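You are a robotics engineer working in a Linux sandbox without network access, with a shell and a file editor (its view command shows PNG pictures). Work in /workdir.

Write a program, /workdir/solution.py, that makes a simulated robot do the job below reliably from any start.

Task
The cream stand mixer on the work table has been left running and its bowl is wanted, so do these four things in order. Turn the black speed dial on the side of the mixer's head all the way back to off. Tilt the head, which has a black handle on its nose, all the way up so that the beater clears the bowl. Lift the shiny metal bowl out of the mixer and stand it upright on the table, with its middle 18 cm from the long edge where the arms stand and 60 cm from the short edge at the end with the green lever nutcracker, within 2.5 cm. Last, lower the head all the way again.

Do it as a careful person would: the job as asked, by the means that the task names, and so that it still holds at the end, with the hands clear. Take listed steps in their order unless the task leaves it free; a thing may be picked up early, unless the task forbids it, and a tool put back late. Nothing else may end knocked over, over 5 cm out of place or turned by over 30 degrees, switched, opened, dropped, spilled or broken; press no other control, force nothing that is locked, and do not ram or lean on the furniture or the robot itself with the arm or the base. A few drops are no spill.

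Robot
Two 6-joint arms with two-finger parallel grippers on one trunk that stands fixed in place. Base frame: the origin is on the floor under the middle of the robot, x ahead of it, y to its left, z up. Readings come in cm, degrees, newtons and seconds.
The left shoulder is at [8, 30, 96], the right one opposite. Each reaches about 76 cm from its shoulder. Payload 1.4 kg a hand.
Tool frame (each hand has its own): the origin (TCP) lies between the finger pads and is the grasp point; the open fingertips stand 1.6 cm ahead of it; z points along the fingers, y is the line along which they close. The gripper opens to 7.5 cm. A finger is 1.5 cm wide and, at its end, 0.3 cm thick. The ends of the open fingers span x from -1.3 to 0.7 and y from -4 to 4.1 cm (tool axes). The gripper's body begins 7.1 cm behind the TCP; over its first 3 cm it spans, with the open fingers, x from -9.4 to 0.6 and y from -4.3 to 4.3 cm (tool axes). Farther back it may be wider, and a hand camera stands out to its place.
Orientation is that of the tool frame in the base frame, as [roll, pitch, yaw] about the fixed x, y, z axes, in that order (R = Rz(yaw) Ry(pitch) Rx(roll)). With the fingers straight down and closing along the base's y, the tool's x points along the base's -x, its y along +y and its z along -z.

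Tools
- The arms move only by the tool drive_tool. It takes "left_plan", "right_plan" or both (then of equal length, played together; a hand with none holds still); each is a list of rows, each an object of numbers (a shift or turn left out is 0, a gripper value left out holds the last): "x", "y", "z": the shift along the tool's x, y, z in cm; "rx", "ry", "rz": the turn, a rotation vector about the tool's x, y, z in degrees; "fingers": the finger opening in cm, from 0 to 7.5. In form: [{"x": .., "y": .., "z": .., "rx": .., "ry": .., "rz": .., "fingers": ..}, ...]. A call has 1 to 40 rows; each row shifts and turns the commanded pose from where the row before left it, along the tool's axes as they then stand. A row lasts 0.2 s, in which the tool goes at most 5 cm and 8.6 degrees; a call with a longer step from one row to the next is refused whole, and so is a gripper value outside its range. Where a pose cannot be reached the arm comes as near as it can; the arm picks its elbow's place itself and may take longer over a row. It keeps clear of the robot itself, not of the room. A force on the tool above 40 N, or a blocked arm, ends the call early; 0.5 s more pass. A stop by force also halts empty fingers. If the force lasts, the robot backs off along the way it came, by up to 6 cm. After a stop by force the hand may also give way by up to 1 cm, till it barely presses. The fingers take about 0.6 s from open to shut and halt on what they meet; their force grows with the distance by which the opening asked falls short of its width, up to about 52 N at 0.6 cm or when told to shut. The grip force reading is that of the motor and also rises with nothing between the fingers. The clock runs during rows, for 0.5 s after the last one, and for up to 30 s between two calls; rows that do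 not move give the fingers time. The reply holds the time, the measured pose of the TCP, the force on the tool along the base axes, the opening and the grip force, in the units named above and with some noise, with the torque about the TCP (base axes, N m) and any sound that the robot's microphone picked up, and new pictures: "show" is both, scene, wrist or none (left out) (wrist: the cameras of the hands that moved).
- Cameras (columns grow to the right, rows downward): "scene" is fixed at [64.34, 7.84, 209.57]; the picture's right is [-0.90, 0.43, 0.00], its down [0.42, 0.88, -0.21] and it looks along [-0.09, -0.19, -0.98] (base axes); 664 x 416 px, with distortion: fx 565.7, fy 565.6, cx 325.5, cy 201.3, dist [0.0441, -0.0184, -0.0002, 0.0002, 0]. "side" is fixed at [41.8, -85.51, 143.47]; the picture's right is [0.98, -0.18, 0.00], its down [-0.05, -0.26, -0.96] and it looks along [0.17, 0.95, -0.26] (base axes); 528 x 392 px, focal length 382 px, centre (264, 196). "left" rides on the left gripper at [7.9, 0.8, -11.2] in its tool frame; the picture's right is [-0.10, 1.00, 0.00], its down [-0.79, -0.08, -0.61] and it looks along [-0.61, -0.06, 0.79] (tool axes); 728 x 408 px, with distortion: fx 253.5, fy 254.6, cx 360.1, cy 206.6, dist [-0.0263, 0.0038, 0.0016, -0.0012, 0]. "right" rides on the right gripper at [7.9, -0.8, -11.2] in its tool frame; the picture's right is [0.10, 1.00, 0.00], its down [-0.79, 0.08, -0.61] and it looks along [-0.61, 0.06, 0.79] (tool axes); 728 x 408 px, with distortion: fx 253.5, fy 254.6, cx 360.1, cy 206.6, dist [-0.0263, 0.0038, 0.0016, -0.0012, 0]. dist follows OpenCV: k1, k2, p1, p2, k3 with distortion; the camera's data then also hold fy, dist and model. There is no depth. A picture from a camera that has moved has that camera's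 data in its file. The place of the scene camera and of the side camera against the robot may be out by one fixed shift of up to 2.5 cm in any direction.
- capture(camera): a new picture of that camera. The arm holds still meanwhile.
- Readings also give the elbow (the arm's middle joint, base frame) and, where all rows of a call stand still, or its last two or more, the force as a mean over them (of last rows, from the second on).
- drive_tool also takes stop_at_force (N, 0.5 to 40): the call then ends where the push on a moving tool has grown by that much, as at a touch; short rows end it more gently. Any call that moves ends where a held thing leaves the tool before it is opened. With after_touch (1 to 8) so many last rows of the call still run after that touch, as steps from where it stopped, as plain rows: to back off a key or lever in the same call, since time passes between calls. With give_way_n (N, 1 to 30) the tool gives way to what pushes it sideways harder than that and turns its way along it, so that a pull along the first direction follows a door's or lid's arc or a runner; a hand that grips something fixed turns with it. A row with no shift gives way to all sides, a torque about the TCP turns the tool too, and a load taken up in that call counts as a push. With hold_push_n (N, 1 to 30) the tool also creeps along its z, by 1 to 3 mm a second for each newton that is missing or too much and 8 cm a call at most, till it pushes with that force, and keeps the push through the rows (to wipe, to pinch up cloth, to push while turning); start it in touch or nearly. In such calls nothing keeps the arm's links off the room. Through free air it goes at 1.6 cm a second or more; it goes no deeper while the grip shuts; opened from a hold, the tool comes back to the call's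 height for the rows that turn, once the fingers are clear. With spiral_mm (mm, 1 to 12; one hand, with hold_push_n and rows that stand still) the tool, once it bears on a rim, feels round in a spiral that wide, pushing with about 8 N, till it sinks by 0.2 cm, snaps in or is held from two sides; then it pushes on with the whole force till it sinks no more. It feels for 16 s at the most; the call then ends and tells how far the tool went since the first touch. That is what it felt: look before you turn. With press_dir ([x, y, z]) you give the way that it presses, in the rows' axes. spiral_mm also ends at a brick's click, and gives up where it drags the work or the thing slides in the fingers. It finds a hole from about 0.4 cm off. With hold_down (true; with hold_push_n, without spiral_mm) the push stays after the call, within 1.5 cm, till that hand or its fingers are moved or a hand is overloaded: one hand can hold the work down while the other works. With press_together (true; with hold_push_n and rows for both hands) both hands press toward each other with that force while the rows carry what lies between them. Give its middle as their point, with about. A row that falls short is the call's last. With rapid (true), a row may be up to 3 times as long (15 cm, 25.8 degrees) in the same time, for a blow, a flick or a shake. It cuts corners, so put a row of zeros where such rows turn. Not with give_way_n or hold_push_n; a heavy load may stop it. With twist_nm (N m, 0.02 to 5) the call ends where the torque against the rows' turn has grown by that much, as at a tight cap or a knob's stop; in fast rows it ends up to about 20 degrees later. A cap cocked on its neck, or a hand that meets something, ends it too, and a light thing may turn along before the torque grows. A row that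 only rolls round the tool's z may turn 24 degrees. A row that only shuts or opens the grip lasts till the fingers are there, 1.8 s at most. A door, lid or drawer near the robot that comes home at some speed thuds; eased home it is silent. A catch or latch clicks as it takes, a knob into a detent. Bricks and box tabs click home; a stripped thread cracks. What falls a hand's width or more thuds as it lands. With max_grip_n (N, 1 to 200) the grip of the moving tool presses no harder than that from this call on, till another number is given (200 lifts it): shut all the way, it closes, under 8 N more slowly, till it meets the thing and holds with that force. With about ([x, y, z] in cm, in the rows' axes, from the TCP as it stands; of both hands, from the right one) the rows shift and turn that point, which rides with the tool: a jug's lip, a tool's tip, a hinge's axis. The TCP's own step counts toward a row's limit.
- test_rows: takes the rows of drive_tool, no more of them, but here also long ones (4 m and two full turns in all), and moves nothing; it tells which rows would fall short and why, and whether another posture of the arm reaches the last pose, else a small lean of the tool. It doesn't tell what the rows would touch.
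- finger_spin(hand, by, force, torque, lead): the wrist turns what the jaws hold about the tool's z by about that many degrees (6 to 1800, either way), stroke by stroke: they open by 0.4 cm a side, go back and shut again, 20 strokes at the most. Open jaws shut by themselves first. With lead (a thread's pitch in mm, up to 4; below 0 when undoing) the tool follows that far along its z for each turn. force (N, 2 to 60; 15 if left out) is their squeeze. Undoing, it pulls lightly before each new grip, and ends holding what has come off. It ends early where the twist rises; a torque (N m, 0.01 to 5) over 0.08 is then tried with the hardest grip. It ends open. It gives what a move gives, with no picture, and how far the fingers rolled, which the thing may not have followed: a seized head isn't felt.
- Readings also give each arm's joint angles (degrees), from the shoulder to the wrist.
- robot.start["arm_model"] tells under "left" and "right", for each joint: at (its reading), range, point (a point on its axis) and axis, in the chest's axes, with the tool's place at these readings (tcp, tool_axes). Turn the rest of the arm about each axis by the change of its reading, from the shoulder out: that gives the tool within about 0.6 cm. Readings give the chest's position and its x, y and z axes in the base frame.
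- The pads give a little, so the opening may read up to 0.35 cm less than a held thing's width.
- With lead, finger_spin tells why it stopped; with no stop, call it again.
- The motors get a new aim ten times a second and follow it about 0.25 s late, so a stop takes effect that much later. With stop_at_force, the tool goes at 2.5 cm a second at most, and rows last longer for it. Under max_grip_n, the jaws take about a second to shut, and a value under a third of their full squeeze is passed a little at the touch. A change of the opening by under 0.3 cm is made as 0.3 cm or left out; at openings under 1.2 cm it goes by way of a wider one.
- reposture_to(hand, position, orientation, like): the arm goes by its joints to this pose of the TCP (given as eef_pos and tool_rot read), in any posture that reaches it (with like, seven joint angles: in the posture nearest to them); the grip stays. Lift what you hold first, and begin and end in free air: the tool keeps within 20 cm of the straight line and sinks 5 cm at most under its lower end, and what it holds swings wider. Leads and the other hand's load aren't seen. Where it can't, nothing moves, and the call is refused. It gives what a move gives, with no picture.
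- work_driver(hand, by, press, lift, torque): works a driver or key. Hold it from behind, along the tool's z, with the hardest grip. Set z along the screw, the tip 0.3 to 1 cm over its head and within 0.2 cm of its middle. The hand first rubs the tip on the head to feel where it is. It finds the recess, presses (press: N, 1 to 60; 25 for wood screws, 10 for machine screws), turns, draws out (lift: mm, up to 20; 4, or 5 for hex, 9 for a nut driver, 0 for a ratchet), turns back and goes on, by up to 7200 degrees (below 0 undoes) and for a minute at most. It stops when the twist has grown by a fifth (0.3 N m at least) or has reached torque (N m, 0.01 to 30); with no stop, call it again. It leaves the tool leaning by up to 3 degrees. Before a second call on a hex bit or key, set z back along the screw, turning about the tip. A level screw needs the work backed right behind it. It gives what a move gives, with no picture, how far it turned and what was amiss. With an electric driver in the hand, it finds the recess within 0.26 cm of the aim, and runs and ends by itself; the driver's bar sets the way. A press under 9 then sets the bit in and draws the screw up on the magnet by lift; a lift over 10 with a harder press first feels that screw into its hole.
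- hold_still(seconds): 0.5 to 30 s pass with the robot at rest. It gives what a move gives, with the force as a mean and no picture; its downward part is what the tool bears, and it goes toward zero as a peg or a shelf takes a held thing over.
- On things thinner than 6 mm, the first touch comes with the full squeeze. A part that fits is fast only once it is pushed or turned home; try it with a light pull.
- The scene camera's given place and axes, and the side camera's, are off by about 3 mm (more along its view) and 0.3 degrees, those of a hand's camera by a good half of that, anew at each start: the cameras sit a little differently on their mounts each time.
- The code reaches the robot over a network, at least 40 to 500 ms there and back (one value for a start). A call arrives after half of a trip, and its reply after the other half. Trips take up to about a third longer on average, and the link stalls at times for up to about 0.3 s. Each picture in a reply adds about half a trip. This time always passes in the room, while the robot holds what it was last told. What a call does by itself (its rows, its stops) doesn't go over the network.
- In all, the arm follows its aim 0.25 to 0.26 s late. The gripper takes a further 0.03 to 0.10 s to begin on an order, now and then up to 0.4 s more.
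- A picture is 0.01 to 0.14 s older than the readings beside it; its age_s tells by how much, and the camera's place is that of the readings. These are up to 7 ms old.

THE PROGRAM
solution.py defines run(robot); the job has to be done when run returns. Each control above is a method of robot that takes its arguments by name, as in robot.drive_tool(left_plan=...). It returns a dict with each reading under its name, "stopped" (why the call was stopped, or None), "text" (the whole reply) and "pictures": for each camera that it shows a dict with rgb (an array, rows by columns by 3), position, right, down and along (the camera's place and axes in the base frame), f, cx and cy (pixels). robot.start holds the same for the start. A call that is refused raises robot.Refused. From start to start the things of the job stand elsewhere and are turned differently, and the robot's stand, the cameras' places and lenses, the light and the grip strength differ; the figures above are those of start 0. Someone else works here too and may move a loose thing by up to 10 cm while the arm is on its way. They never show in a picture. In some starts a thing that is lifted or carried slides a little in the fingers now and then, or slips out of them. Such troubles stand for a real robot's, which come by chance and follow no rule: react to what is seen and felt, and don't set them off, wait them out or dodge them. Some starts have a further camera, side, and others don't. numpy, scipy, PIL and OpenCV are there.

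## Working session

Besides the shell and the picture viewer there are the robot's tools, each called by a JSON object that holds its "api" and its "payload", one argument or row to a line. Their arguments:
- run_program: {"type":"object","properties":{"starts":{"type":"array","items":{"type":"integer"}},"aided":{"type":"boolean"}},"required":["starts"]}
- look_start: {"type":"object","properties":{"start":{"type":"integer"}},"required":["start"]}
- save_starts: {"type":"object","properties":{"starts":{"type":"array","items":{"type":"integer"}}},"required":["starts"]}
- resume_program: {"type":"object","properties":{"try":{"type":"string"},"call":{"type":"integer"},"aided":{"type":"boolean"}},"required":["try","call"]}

Start 0 reads:
t: 0.0
left_eef_pos: [39.74, 29.75, 88.5]
left_tool_rot: [-179.7, 0.2, 179.4]
left_force: [-0.3, 0.3, -0.2]
left_wrist_torque: [0.0, -0.01, -0.01]
left_gripper_width: 7.49
left_gripper_force: 0.1
left_joint angles: [0.3, 26.7, 0.0, 93.3, 59.9, 89.7, -0.2]
left_elbow: [19.89, 29.9, 119.6]
right_eef_pos: [39.68, -29.9, 88.38]
right_tool_rot: [-179.9, -0.1, -179.4]
right_force: [0.2, 0.6, -0.2]
right_wrist_torque: [-0.01, -0.02, 0.01]
right_gripper_width: 7.49
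right_gripper_force: 0.1
right_joint angles: [0.3, 26.8, 0.0, 93.4, 59.9, 90.1, -0.3]
right_elbow: [19.9, -29.9, 119.61]
chest position: [-0.01, -0.01, 96.0]
chest axes: [[1.0, 0.0, 0.0], [0.0, 1.0, 0.0], [0.0, 0.0, 1.0]]
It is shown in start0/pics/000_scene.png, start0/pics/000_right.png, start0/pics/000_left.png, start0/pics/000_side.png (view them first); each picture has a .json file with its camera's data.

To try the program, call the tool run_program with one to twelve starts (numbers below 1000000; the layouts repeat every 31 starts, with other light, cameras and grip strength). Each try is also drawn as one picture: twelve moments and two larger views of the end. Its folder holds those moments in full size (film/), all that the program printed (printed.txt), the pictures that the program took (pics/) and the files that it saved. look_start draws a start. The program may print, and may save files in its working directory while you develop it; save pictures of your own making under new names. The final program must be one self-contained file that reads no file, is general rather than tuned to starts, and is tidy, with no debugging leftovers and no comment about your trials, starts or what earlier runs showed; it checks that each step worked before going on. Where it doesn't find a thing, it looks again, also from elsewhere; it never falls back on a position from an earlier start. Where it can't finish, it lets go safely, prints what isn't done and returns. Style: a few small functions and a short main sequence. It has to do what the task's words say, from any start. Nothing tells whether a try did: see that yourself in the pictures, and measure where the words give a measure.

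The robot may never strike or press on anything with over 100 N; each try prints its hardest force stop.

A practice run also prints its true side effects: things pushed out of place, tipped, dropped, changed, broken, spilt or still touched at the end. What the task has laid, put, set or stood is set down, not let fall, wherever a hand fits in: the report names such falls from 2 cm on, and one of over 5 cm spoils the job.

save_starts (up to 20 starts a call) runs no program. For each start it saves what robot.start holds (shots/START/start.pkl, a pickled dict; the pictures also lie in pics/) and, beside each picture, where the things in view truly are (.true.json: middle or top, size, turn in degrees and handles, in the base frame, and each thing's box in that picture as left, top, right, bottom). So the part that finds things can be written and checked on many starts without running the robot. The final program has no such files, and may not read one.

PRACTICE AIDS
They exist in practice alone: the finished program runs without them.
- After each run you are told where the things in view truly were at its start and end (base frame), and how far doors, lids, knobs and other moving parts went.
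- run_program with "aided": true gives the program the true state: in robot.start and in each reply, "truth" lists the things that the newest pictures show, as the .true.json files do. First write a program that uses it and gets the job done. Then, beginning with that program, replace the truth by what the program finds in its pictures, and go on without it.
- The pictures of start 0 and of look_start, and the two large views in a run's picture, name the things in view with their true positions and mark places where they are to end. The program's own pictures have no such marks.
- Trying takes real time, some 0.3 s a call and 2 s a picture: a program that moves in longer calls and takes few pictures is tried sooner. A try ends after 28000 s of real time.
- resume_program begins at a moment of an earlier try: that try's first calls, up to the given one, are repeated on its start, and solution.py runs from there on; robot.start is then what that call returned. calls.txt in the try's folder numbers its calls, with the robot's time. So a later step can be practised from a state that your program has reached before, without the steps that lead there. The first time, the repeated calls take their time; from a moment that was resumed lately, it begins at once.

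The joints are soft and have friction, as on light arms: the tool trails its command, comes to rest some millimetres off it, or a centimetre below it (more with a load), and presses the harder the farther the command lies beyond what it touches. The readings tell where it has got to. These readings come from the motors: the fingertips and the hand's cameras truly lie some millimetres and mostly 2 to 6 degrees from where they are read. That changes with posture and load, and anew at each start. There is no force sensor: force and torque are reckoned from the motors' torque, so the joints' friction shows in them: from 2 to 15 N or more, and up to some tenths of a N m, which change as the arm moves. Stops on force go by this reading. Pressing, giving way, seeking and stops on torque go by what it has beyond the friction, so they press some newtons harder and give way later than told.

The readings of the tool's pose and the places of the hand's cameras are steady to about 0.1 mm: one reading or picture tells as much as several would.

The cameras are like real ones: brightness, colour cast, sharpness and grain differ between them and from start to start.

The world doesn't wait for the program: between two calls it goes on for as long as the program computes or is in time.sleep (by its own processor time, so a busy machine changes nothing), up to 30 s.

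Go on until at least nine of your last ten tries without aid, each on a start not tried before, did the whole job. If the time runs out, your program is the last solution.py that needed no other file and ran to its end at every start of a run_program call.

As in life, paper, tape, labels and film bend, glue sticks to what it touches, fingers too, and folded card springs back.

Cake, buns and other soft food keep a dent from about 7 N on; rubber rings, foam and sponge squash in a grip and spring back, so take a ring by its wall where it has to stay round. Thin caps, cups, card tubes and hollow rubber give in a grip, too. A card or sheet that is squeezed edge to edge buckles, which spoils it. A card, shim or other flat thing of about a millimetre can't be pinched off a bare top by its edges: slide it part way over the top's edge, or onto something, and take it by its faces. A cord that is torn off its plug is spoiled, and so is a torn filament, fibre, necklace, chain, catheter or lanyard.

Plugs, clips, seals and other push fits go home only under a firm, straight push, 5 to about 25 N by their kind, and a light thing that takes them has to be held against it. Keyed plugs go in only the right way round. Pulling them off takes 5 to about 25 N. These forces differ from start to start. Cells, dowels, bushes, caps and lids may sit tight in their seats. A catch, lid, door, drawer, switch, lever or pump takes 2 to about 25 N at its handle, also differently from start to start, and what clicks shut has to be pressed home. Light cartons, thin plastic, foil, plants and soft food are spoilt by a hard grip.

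```bash
cd /workdir; ls -laR . | head -50; for f in start0/pics/*.json; do echo $f; cat $f; echo; done; nproc; python3 -V
```

```text
.:
total 16
drwxr-xr-x  4 agent agent 4096 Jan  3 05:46 .
drwxr-xr-x 22 root  root  4096 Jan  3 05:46 ..
drwxr-xr-x  2 agent agent 4096 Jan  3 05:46 pics
drwxr-xr-x  3 agent agent 4096 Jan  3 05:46 start0

./pics:
total 8
drwxr-xr-x 2 agent agent 4096 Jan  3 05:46 .
drwxr-xr-x 4 agent agent 4096 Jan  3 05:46 ..

./start0:
total 12
drwxr-xr-x 3 agent agent 4096 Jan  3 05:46 .
drwxr-xr-x 4 agent agent 4096 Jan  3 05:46 ..
drwxr-xr-x 2 agent agent 4096 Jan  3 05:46 pics

./start0/pics:
total 1544
drwxr-xr-x 2 agent agent   4096 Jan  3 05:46 .
drwxr-xr-x 3 agent agent   4096 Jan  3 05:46 ..
-rw-r--r-- 1 agent agent    274 Jan  1  1970 000_left.json
-rw-r--r-- 1 agent agent 403141 Jan  1  1970 000_left.png
-rw-r--r-- 1 agent agent    276 Jan  1  1970 000_right.json
-rw-r--r-- 1 agent agent 410891 Jan  1  1970 000_right.png
-rw-r--r-- 1 agent agent    273 Jan  1  1970 000_scene.json
-rw-r--r-- 1 agent agent 393270 Jan  1  1970 000_scene.png
-rw-r--r-- 1 agent agent    195 Jan  1  1970 000_side.json
-rw-r--r-- 1 agent agent 339821 Jan  1  1970 000_side.png
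start0/pics/000_left.json
{"position": [31.84, 30.66, 99.63], "right": [0.107, 0.9942, -0.0053], "down": [0.7851, -0.0813, 0.614], "along": [0.6101, -0.0699, -0.7893], "f": 253.5, "cx": 360.1, "cy": 206.6, "fy": 254.6, "dist": [-0.0263, 0.0038, 0.0016, -0.0012, 0], "model": "radial", "age_s": 0.039}
start0/pics/000_right.json
{"position": [31.91, -30.78, 99.46], "right": [-0.1075, 0.9942, -0.0023], "down": [0.7876, 0.0865, 0.6102], "along": [0.6069, 0.0638, -0.7923], "f": 253.5, "cx": 360.1, "cy": 206.6, "fy": 254.6, "dist": [-0.0263, 0.0038, 0.0016, -0.0012, 0], "model": "radial", "age_s": 0.022}
start0/pics/000_scene.json
{"position": [64.34, 7.84, 209.57], "right": [-0.9046, 0.4263, 0.0], "down": [0.4169, 0.8847, -0.2086], "along": [-0.0889, -0.1887, -0.978], "f": 565.7, "cx": 325.5, "cy": 201.3, "fy": 565.6, "dist": [0.0441, -0.0184, -0.0002, 0.0002, 0], "model": "radial", "age_s": 0.043}
start0/pics/000_side.json
{"position": [41.8, -85.51, 143.47], "right": [0.9845, -0.1751, 0.0], "down": [-0.0461, -0.2591, -0.9648], "along": [0.169, 0.9498, -0.2632], "f": 382.4, "cx": 264.0, "cy": 196.0, "age_s": 0.044}
2
Python 3.13.15
```

View /workdir/start0/pics/000_scene.png

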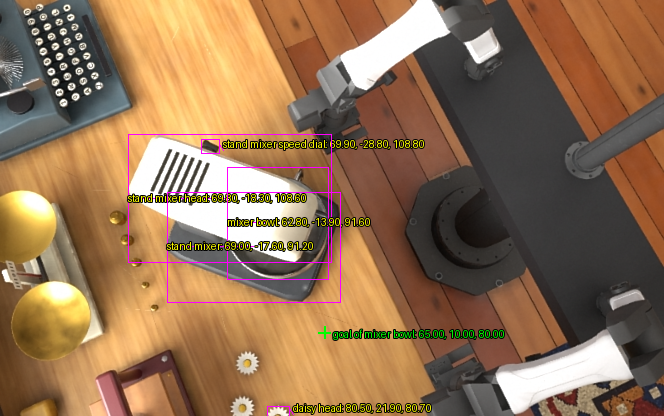

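View /workdir/start0/pics/000_right.png

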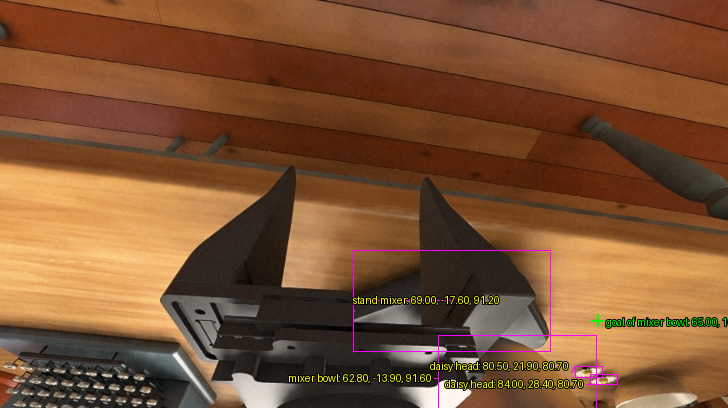

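View /workdir/start0/pics/000_left.png

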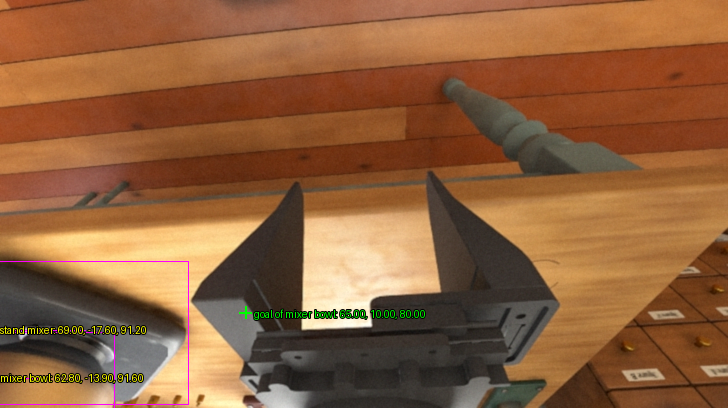

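View /workdir/start0/pics/000_side.png

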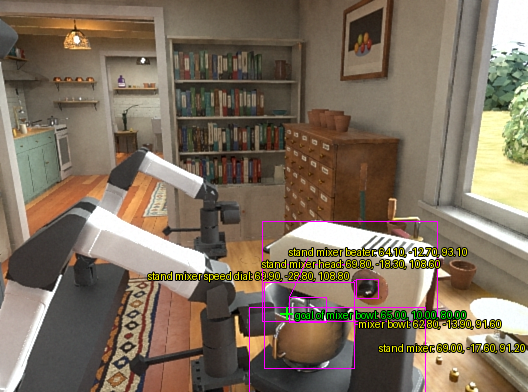

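{"api": "save_starts", "payload": {
  "starts": [0,1,2,3,4,5,6,7,8,9,10,11,12,13,14,15,16,17,18,19]
}}

```text
shots/0: start.pkl, pics/000_scene.true.json, pics/000_right.true.json, pics/000_left.true.json, pics/000_side.true.json
shots/1: start.pkl, pics/000_scene.true.json, pics/000_right.true.json, pics/000_left.true.json, pics/000_side.true.json
shots/2: start.pkl, pics/000_scene.true.json, pics/000_right.true.json, pics/000_left.true.json, pics/000_side.true.json
shots/3: start.pkl, pics/000_scene.true.json, pics/000_right.true.json, pics/000_left.true.json, pics/000_side.true.json
shots/4: start.pkl, pics/000_scene.true.json, pics/000_right.true.json, pics/000_left.true.json, pics/000_side.true.json
shots/5: start.pkl, pics/000_scene.true.json, pics/000_right.true.json, pics/000_left.true.json, pics/000_side.true.json
shots/6: start.pkl, pics/000_scene.true.json, pics/000_right.true.json, pics/000_left.true.json, pics/000_side.true.json
shots/7: start.pkl, pics/000_scene.true.json, pics/000_right.true.json, pics/000_left.true.json, pics/000_side.true.json
shots/8: start.pkl, pics/000_scene.true.json, pics/000_right.true.json, pics/000_left.true.json, pics/000_side.true.json
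shots/9: start.pkl, pics/000_scene.true.json, pics/000_right.true.json, pics/000_left.true.json, pics/000_side.true.json
shots/10: start.pkl, pics/000_scene.true.json, pics/000_right.true.json, pics/000_left.true.json, pics/000_side.true.json
shots/11: start.pkl, pics/000_scene.true.json, pics/000_right.true.json, pics/000_left.true.json, pics/000_side.true.json
shots/12: start.pkl, pics/000_scene.true.json, pics/000_right.true.json, pics/000_left.true.json, pics/000_side.true.json
shots/13: start.pkl, pics/000_scene.true.json, pics/000_right.true.json, pics/000_left.true.json, pics/000_side.true.json
shots/14: start.pkl, pics/000_scene.true.json, pics/000_right.true.json, pics/000_left.true.json, pics/000_side.true.json
shots/15: start.pkl, pics/000_scene.true.json, pics/000_right.true.json, pics/000_left.true.json, pics/000_side.true.json
shots/16: start.pkl, pics/000_scene.true.json, pics/000_right.true.json, pics/000_left.true.json, pics/000_side.true.json
shots/17: start.pkl, pics/000_scene.true.json, pics/000_right.true.json, pics/000_left.true.json, pics/000_side.true.json
shots/18: start.pkl, pics/000_scene.true.json, pics/000_right.true.json, pics/000_left.true.json, pics/000_side.true.json
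shots/19: start.pkl, pics/000_scene.true.json, pics/000_right.true.json, pics/000_left.true.json, pics/000_side.true.json
```

```bash
cd /workdir; ls -R shots/0; for f in shots/0/pics/*.true.json; do echo $f; cat $f; echo; done; python3 -c "
import pickle
d=pickle.load(open('shots/0/start.pkl','rb'))
for k,v in d.items():
    if k=='pictures':
        for c,p in v.items(): print(c,{a:(b if a!='rgb' else b.shape) for a,b in p.items()})
    else: print(k,repr(v))
"; pip list 2>/dev/null
```

```text
shots/0:
pics
start.pkl

shots/0/pics:
000_left.json
000_left.png
000_left.true.json
000_right.json
000_right.png
000_right.true.json
000_scene.json
000_scene.png
000_scene.true.json
000_side.json
000_side.png
000_side.true.json
shots/0/pics/000_left.true.json
{"time_s": 0.0, "things": [{"name": "stand mixer speed dial", "centre": [69.9, -28.8, 108.8], "handles": [[70.0, -28.7, 108.8]], "moves": "turns", "axis": [0.71, 0.71, 0.0], "pivot": [70.7, -28.0, 108.8], "now": 60.0, "shut_open": [0.0, 120.0]}, {"name": "stand mixer head", "centre": [69.8, -18.3, 108.6], "handles": [[57.3, -5.9, 108.8]], "moves": "turns", "axis": [0.71, 0.71, 0.0], "pivot": [78.5, -27.1, 103.2], "now": -0.0, "shut_open": [0.0, 50.0]}, {"name": "mixer bowl", "centre": [62.8, -13.9, 91.6], "size": [23.7, 20.0, 15.0], "yaw": -135.0, "tilt": 0, "foot_top_z": [84.0, 99.1], "handles": [[54.9, -21.8, 94.0]], "box": [-17, 332, 114, 421]}, {"name": "work table", "top": [90.0, -45.0, 80.0], "size": [226.0, 82.0], "yaw": -90.0}, {"name": "stand mixer beater", "centre": [64.1, -12.7, 93.1], "moves": "turns", "axis": [0.0, 0.0, 1.0], "pivot": [64.1, -12.7, 98.8], "now": 2952.6, "shut_open": [0.0, 180.0]}, {"name": "stand mixer", "centre": [69.0, -17.6, 91.2], "size": [25.4, 35.0, 22.4], "yaw": -135.0, "tilt": 0, "foot_top_z":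 [80.0, 102.4], "box": [-17, 261, 188, 404]}, {"name": "daisy head", "centre": [80.5, 21.9, 80.7], "size": [4.4, 4.4, 1.4], "yaw": -50.0, "tilt": 0, "foot_top_z": [80.0, 81.4]}, {"name": "daisy head", "centre": [84.0, 28.4, 80.7], "size": [4.4, 4.4, 1.4], "yaw": -90.0, "tilt": 0, "foot_top_z": [80.0, 81.4]}]}
shots/0/pics/000_right.true.json
{"time_s": 0.0, "things": [{"name": "stand mixer speed dial", "centre": [69.9, -28.8, 108.8], "handles": [[70.0, -28.7, 108.8]], "moves": "turns", "axis": [0.71, 0.71, 0.0], "pivot": [70.7, -28.0, 108.8], "now": 60.0, "shut_open": [0.0, 120.0]}, {"name": "stand mixer head", "centre": [69.8, -18.3, 108.6], "handles": [[57.3, -5.9, 108.8]], "moves": "turns", "axis": [0.71, 0.71, 0.0], "pivot": [78.5, -27.1, 103.2], "now": -0.0, "shut_open": [0.0, 50.0]}, {"name": "mixer bowl", "centre": [62.8, -13.9, 91.6], "size": [23.7, 20.0, 15.0], "yaw": -135.0, "tilt": 0, "foot_top_z": [84.0, 99.1], "handles": [[54.9, -21.8, 94.0]], "box": [438, 335, 596, 423]}, {"name": "work table", "top": [90.0, -45.0, 80.0], "size": [226.0, 82.0], "yaw": -90.0}, {"name": "stand mixer beater", "centre": [64.1, -12.7, 93.1], "moves": "turns", "axis": [0.0, 0.0, 1.0], "pivot": [64.1, -12.7, 98.8], "now": 2952.6, "shut_open": [0.0, 180.0]}, {"name": "stand mixer", "centre": [69.0, -17.6, 91.2], "size": [25.4, 35.0, 22.4], "yaw": -135.0, "tilt": 0, "foot_top_z": [80.0, 102.4], "box": [353, 250, 550, 351]}, {"name": "daisy head", "centre": [80.5, 21.9, 80.7], "size": [4.4, 4.4, 1.4], "yaw": -50.0, "tilt": 0, "foot_top_z": [80.0, 81.4], "box": [575, 366, 602, 377]}, {"name": "daisy head", "centre": [84.0, 28.4, 80.7], "size": [4.4, 4.4, 1.4], "yaw": -90.0, "tilt": 0, "foot_top_z": [80.0, 81.4], "box": [590, 374, 617, 384]}]}
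shots/0/pics/000_scene.true.json
{"time_s": 0.0, "things": [{"name": "stand mixer speed dial", "centre": [69.9, -28.8, 108.8], "handles": [[70.0, -28.7, 108.8]], "moves": "turns", "axis": [0.71, 0.71, 0.0], "pivot": [70.7, -28.0, 108.8], "now": 60.0, "shut_open": [0.0, 120.0], "box": [201, 139, 219, 153]}, {"name": "stand mixer head", "centre": [69.8, -18.3, 108.6], "handles": [[57.3, -5.9, 108.8]], "moves": "turns", "axis": [0.71, 0.71, 0.0], "pivot": [78.5, -27.1, 103.2], "now": -0.0, "shut_open": [0.0, 50.0], "box": [128, 134, 331, 262]}, {"name": "mixer bowl", "centre": [62.8, -13.9, 91.6], "size": [23.7, 20.0, 15.0], "yaw": -135.0, "tilt": 0, "foot_top_z": [84.0, 99.1], "handles": [[54.9, -21.8, 94.0]], "box": [227, 167, 328, 279]}, {"name": "work table", "top": [90.0, -45.0, 80.0], "size": [226.0, 82.0], "yaw": -90.0}, {"name": "stand mixer beater", "centre": [64.1, -12.7, 93.1], "moves": "turns", "axis": [0.0, 0.0, 1.0], "pivot": [64.1, -12.7, 98.8], "now": 2952.6, "shut_open": [0.0, 180.0]}, {"name": "stand mixer", "centre": [69.0, -17.6, 91.2], "size": [25.4, 35.0, 22.4], "yaw": -135.0, "tilt": 0, "foot_top_z": [80.0, 102.4], "box": [167, 192, 340, 302]}, {"name": "daisy head", "centre": [80.5, 21.9, 80.7], "size": [4.4, 4.4, 1.4], "yaw": -50.0, "tilt": 0, "foot_top_z": [80.0, 81.4], "box": [267, 406, 289, 417]}, {"name": "daisy head", "centre": [84.0, 28.4, 80.7], "size": [4.4, 4.4, 1.4], "yaw": -90.0, "tilt": 0, "foot_top_z": [80.0, 81.4]}]}
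shots/0/pics/000_side.true.json
{"time_s": 0.0, "things": [{"name": "stand mixer speed dial", "centre": [69.9, -28.8, 108.8], "handles": [[70.0, -28.7, 108.8]], "moves": "turns", "axis": [0.71, 0.71, 0.0], "pivot": [70.7, -28.0, 108.8], "now": 60.0, "shut_open": [0.0, 120.0], "box": [356, 279, 378, 298]}, {"name": "stand mixer head", "centre": [69.8, -18.3, 108.6], "handles": [[57.3, -5.9, 108.8]], "moves": "turns", "axis": [0.71, 0.71, 0.0], "pivot": [78.5, -27.1, 103.2], "now": -0.0, "shut_open": [0.0, 50.0], "box": [262, 221, 437, 321]}, {"name": "mixer bowl", "centre": [62.8, -13.9, 91.6], "size": [23.7, 20.0, 15.0], "yaw": -135.0, "tilt": 0, "foot_top_z": [84.0, 99.1], "handles": [[54.9, -21.8, 94.0]], "box": [264, 282, 354, 368]}, {"name": "work table", "top": [90.0, -45.0, 80.0], "size": [226.0, 82.0], "yaw": -90.0}, {"name": "stand mixer beater", "centre": [64.1, -12.7, 93.1], "moves": "turns", "axis": [0.0, 0.0, 1.0], "pivot": [64.1, -12.7, 98.8], "now": 2952.6, "shut_open": [0.0, 180.0], "box": [289, 297, 326, 322]}, {"name": "stand mixer", "centre": [69.0, -17.6, 91.2], "size": [25.4, 35.0, 22.4], "yaw": -135.0, "tilt": 0, "foot_top_z": [80.0, 102.4], "box": [249, 307, 425, 392]}, {"name": "daisy head", "centre": [80.5, 21.9, 80.7], "size": [4.4, 4.4, 1.4], "yaw": -50.0, "tilt": 0, "foot_top_z": [80.0, 81.4]}, {"name": "daisy head", "centre": [84.0, 28.4, 80.7], "size": [4.4, 4.4, 1.4], "yaw": -90.0, "tilt": 0, "foot_top_z": [80.0, 81.4]}]}
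stopped None
text 't: 0.0\nleft_eef_pos: [39.74, 29.75, 88.5]\nleft_tool_rot: [-179.7, 0.2, 179.4]\nleft_force: [-0.3, 0.3, -0.2]\nleft_wrist_torque: [0.0, -0.01, -0.01]\nleft_gripper_width: 7.49\nleft_gripper_force: 0.1\nleft_joint angles: [0.3, 26.7, 0.0, 93.3, 59.9, 89.7, -0.2]\nleft_elbow: [19.89, 29.9, 119.6]\nright_eef_pos: [39.68, -29.9, 88.38]\nright_tool_rot: [-179.9, -0.1, -179.4]\nright_force: [0.2, 0.6, -0.2]\nright_wrist_torque: [-0.01, -0.02, 0.01]\nright_gripper_width: 7.49\nright_gripper_force: 0.1\nright_joint angles: [0.3, 26.8, 0.0, 93.4, 59.9, 90.1, -0.3]\nright_elbow: [19.9, -29.9, 119.61]\nchest position: [-0.01, -0.01, 96.0]\nchest axes: [[1.0, 0.0, 0.0], [0.0, 1.0, 0.0], [0.0, 0.0, 1.0]]'
t 0.0
left_eef_pos [39.74, 29.75, 88.5]
left_tool_rot [-179.7, 0.2, 179.4]
left_force [-0.3, 0.3, -0.2]
left_wrist_torque [0.0, -0.01, -0.01]
left_gripper_width 7.49
left_gripper_force 0.1
left_joint angles [0.3, 26.7, 0.0, 93.3, 59.9, 89.7, -0.2]
left_elbow [19.89, 29.9, 119.6]
right_eef_pos [39.68, -29.9, 88.38]
right_tool_rot [-179.9, -0.1, -179.4]
right_force [0.2, 0.6, -0.2]
right_wrist_torque [-0.01, -0.02, 0.01]
right_gripper_width 7.49
right_gripper_force 0.1
right_joint angles [0.3, 26.8, 0.0, 93.4, 59.9, 90.1, -0.3]
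right_elbow [19.9, -29.9, 119.61]
chest position [-0.01, -0.01, 96.0]
chest axes [[1.0, 0.0, 0.0], [0.0, 1.0, 0.0], [0.0, 0.0, 1.0]]
scene {'position': array([ 64.34,   7.84, 209.57]), 'right': array([-0.9046,  0.4263,  0.    ]), 'down': array([ 0.4169,  0.8847, -0.2086]), 'along': array([-0.0889, -0.1887, -0.978 ]), 'f': 565.7, 'cx': 325.5, 'cy': 201.3, 'fy': 565.6, 'dist': array([ 0.0441, -0.0184, -0.0002,  0.0002,  0.    ]), 'model': 'radial', 'age_s': 0.043, 'rgb': (416, 664, 3)}
right {'position': array([ 31.91, -30.78,  99.46]), 'right': array([-0.1075,  0.9942, -0.0023]), 'down': array([0.7876, 0.0865, 0.6102]), 'along': array([ 0.6069,  0.0638, -0.7923]), 'f': 253.5, 'cx': 360.1, 'cy': 206.6, 'fy': 254.6, 'dist': array([-0.0263,  0.0038,  0.0016, -0.0012,  0.    ]), 'model': 'radial', 'age_s': 0.022, 'rgb': (408, 728, 3)}
left {'position': array([31.84, 30.66, 99.63]), 'right': array([ 0.107 ,  0.9942, -0.0053]), 'down': array([ 0.7851, -0.0813,  0.614 ]), 'along': array([ 0.6101, -0.0699, -0.7893]), 'f': 253.5, 'cx': 360.1, 'cy': 206.6, 'fy': 254.6, 'dist': array([-0.0263,  0.0038,  0.0016, -0.0012,  0.    ]), 'model': 'radial', 'age_s': 0.039, 'rgb': (408, 728, 3)}
side {'position': array([ 41.8 , -85.51, 143.47]), 'right': array([ 0.9845, -0.1751,  0.    ]), 'down': array([-0.0461, -0.2591, -0.9648]), 'along': array([ 0.169 ,  0.9498, -0.2632]), 'f': 382.4, 'cx': 264.0, 'cy': 196.0, 'age_s': 0.044, 'rgb': (392, 528, 3)}
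arm_model {'left': {'at': [0.31, 26.7, 0.0, 93.27, 59.86, 89.73, -0.24], 'range': [[-148.0, 173.0], [-88.0, 118.0], [0.0, 0.0], [2.0, 175.0], [-88.0, 88.0], [2.0, 178.0], [-118.0, 118.0]], 'point': [[6.0, 30.0, -4.09], [8.0, 29.99, 0.0], [8.0, 29.99, 0.0], [19.86, 29.92, 23.59], [44.08, 29.79, 16.54], [48.05, 29.77, 9.16], [44.11, 29.78, 5.61]], 'axis': [[0.0, 0.0, -1.0], [0.0054, 1.0, 0.0], [0.0, 0.0, 0.0], [0.0054, 1.0, 0.0], [0.0054, 1.0, 0.0], [1.0, -0.0054, 0.003], [-0.0029, 0.0048, 1.0]], 'slides': [False, False, False, False, False, False, False], 'tcp': [39.75, 29.76, -7.5], 'tool_axes': [[-1.0, 0.0097, -0.003], [0.0097, 0.9999, -0.0047], [0.0029, -0.0048, -1.0]]}, 'right': {'at': [0.26, 26.81, 0.0, 93.4, 59.85, 90.09, -0.3], 'range': [[-148.0, 173.0], [-88.0, 118.0], [0.0, 0.0], [2.0, 175.0], [-88.0, 88.0], [2.0, 178.0], [-118.0, 118.0]], 'point': [[6.0, -30.0, -4.09], [8.0, -29.99, 0.0], [8.0, -29.99, 0.0], [19.91, -29.93, 23.56], [44.1, -29.83, 16.42], [48.04, -29.81, 9.02], [44.09, -29.83, 5.49]], 'axis': [[0.0, 0.0, 1.0], [-0.0045, 1.0, 0.0], [0.0, 0.0, 0.0], [-0.0045, 1.0, 0.0], [-0.0045, 1.0, 0.0], [-1.0, -0.0045, 0.001], [-0.001, -0.0015, -1.0]], 'slides': [False, False, False, False, False, False, False], 'tcp': [39.67, -29.9, -7.61], 'tool_axes': [[-1.0, -0.0097, 0.0011], [-0.0097, 1.0, -0.0015], [-0.001, -0.0015, -1.0]]}}
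```

{"api": "save_starts", "payload": {
  "starts": [20,21,22,23,24,25,26,27,28,29,30,31,32,33,34,35,36,37,38,39]
}}

```text
shots/20: start.pkl, pics/000_scene.true.json, pics/000_right.true.json, pics/000_left.true.json, pics/000_side.true.json
shots/21: start.pkl, pics/000_scene.true.json, pics/000_right.true.json, pics/000_left.true.json, pics/000_side.true.json
shots/22: start.pkl, pics/000_scene.true.json, pics/000_right.true.json, pics/000_left.true.json, pics/000_side.true.json
shots/23: start.pkl, pics/000_scene.true.json, pics/000_right.true.json, pics/000_left.true.json, pics/000_side.true.json
shots/24: start.pkl, pics/000_scene.true.json, pics/000_right.true.json, pics/000_left.true.json, pics/000_side.true.json
shots/25: start.pkl, pics/000_scene.true.json, pics/000_right.true.json, pics/000_left.true.json, pics/000_side.true.json
shots/26: start.pkl, pics/000_scene.true.json, pics/000_right.true.json, pics/000_left.true.json, pics/000_side.true.json
shots/27: start.pkl, pics/000_scene.true.json, pics/000_right.true.json, pics/000_left.true.json, pics/000_side.true.json
shots/28: start.pkl, pics/000_scene.true.json, pics/000_right.true.json, pics/000_left.true.json, pics/000_side.true.json
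shots/29: start.pkl, pics/000_scene.true.json, pics/000_right.true.json, pics/000_left.true.json, pics/000_side.true.json
shots/30: start.pkl, pics/000_scene.true.json, pics/000_right.true.json, pics/000_left.true.json, pics/000_side.true.json
shots/31: start.pkl, pics/000_scene.true.json, pics/000_right.true.json, pics/000_left.true.json, pics/000_side.true.json
shots/32: start.pkl, pics/000_scene.true.json, pics/000_right.true.json, pics/000_left.true.json, pics/000_side.true.json
shots/33: start.pkl, pics/000_scene.true.json, pics/000_right.true.json, pics/000_left.true.json, pics/000_side.true.json
shots/34: start.pkl, pics/000_scene.true.json, pics/000_right.true.json, pics/000_left.true.json, pics/000_side.true.json
shots/35: start.pkl, pics/000_scene.true.json, pics/000_right.true.json, pics/000_left.true.json, pics/000_side.true.json
shots/36: start.pkl, pics/000_scene.true.json, pics/000_right.true.json, pics/000_left.true.json, pics/000_side.true.json
shots/37: start.pkl, pics/000_scene.true.json, pics/000_right.true.json, pics/000_left.true.json, pics/000_side.true.json
shots/38: start.pkl, pics/000_scene.true.json, pics/000_right.true.json, pics/000_left.true.json, pics/000_side.true.json
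shots/39: start.pkl, pics/000_scene.true.json, pics/000_right.true.json, pics/000_left.true.json, pics/000_side.true.json
```

```bash
cd /workdir; cat > summ.py <<'E'
import json,glob,pickle,sys,numpy as np,os
for s in sorted(int(x) for x in os.listdir('shots')):
    d=pickle.load(open(f'shots/{s}/start.pkl','rb'))
    T={}
    for f in glob.glob(f'shots/{s}/pics/*.true.json'):
        for t in json.load(open(f))['things']: T[t['name']]=t
    m=T['stand mixer'];b=T['mixer bowl'];h=T['stand mixer head'];di=T.get('stand mixer speed dial',{});tb=T['work table']
    print(s,list(d['pictures']),'chest',d['chest position'],'L',d['left_eef_pos'],'scene',d['pictures']['scene']['position'],d['pictures']['scene']['f'],d['pictures']['scene']['rgb'].shape)
    print('   mixer',m['centre'],m['size'],m['yaw'],'bowl',b['centre'],b['size'],b['yaw'],b['foot_top_z'],b['handles'])
    print('   head',h['pivot'],h['handles'],h['shut_open'],'dial',di.get('centre'),di.get('axis'),di.get('now'),di.get('shut_open'),'table',tb['top'],tb['size'],tb['yaw'],[k for k in T if 'mixer' not in k and 'table' not in k])
E
python3 summ.py
```

```text
0 ['scene', 'right', 'left', 'side'] chest [-0.01, -0.01, 96.0] L [39.74, 29.75, 88.5] scene [ 64.34   7.84 209.57] 565.7 (416, 664, 3)
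   mixer [69.0, -17.6, 91.2] [25.4, 35.0, 22.4] -135.0 bowl [62.8, -13.9, 91.6] [23.7, 20.0, 15.0] -135.0 [84.0, 99.1] [[54.9, -21.8, 94.0]]
   head [78.5, -27.1, 103.2] [[57.3, -5.9, 108.8]] [0.0, 50.0] dial [69.9, -28.8, 108.8] [0.71, 0.71, 0.0] 60.0 [0.0, 120.0] table [90.0, -45.0, 80.0] [226.0, 82.0] -90.0 ['daisy head']Traceback (most recent call last):
  File "/workdir/summ.py", line 7, in <module>
    m=T['stand mixer'];b=T['mixer bowl'];h=T['stand mixer head'];di=T.get('stand mixer speed dial',{});tb=T['work table']
                                                                                                          ~^^^^^^^^^^^^^^
KeyError: 'work table'
```

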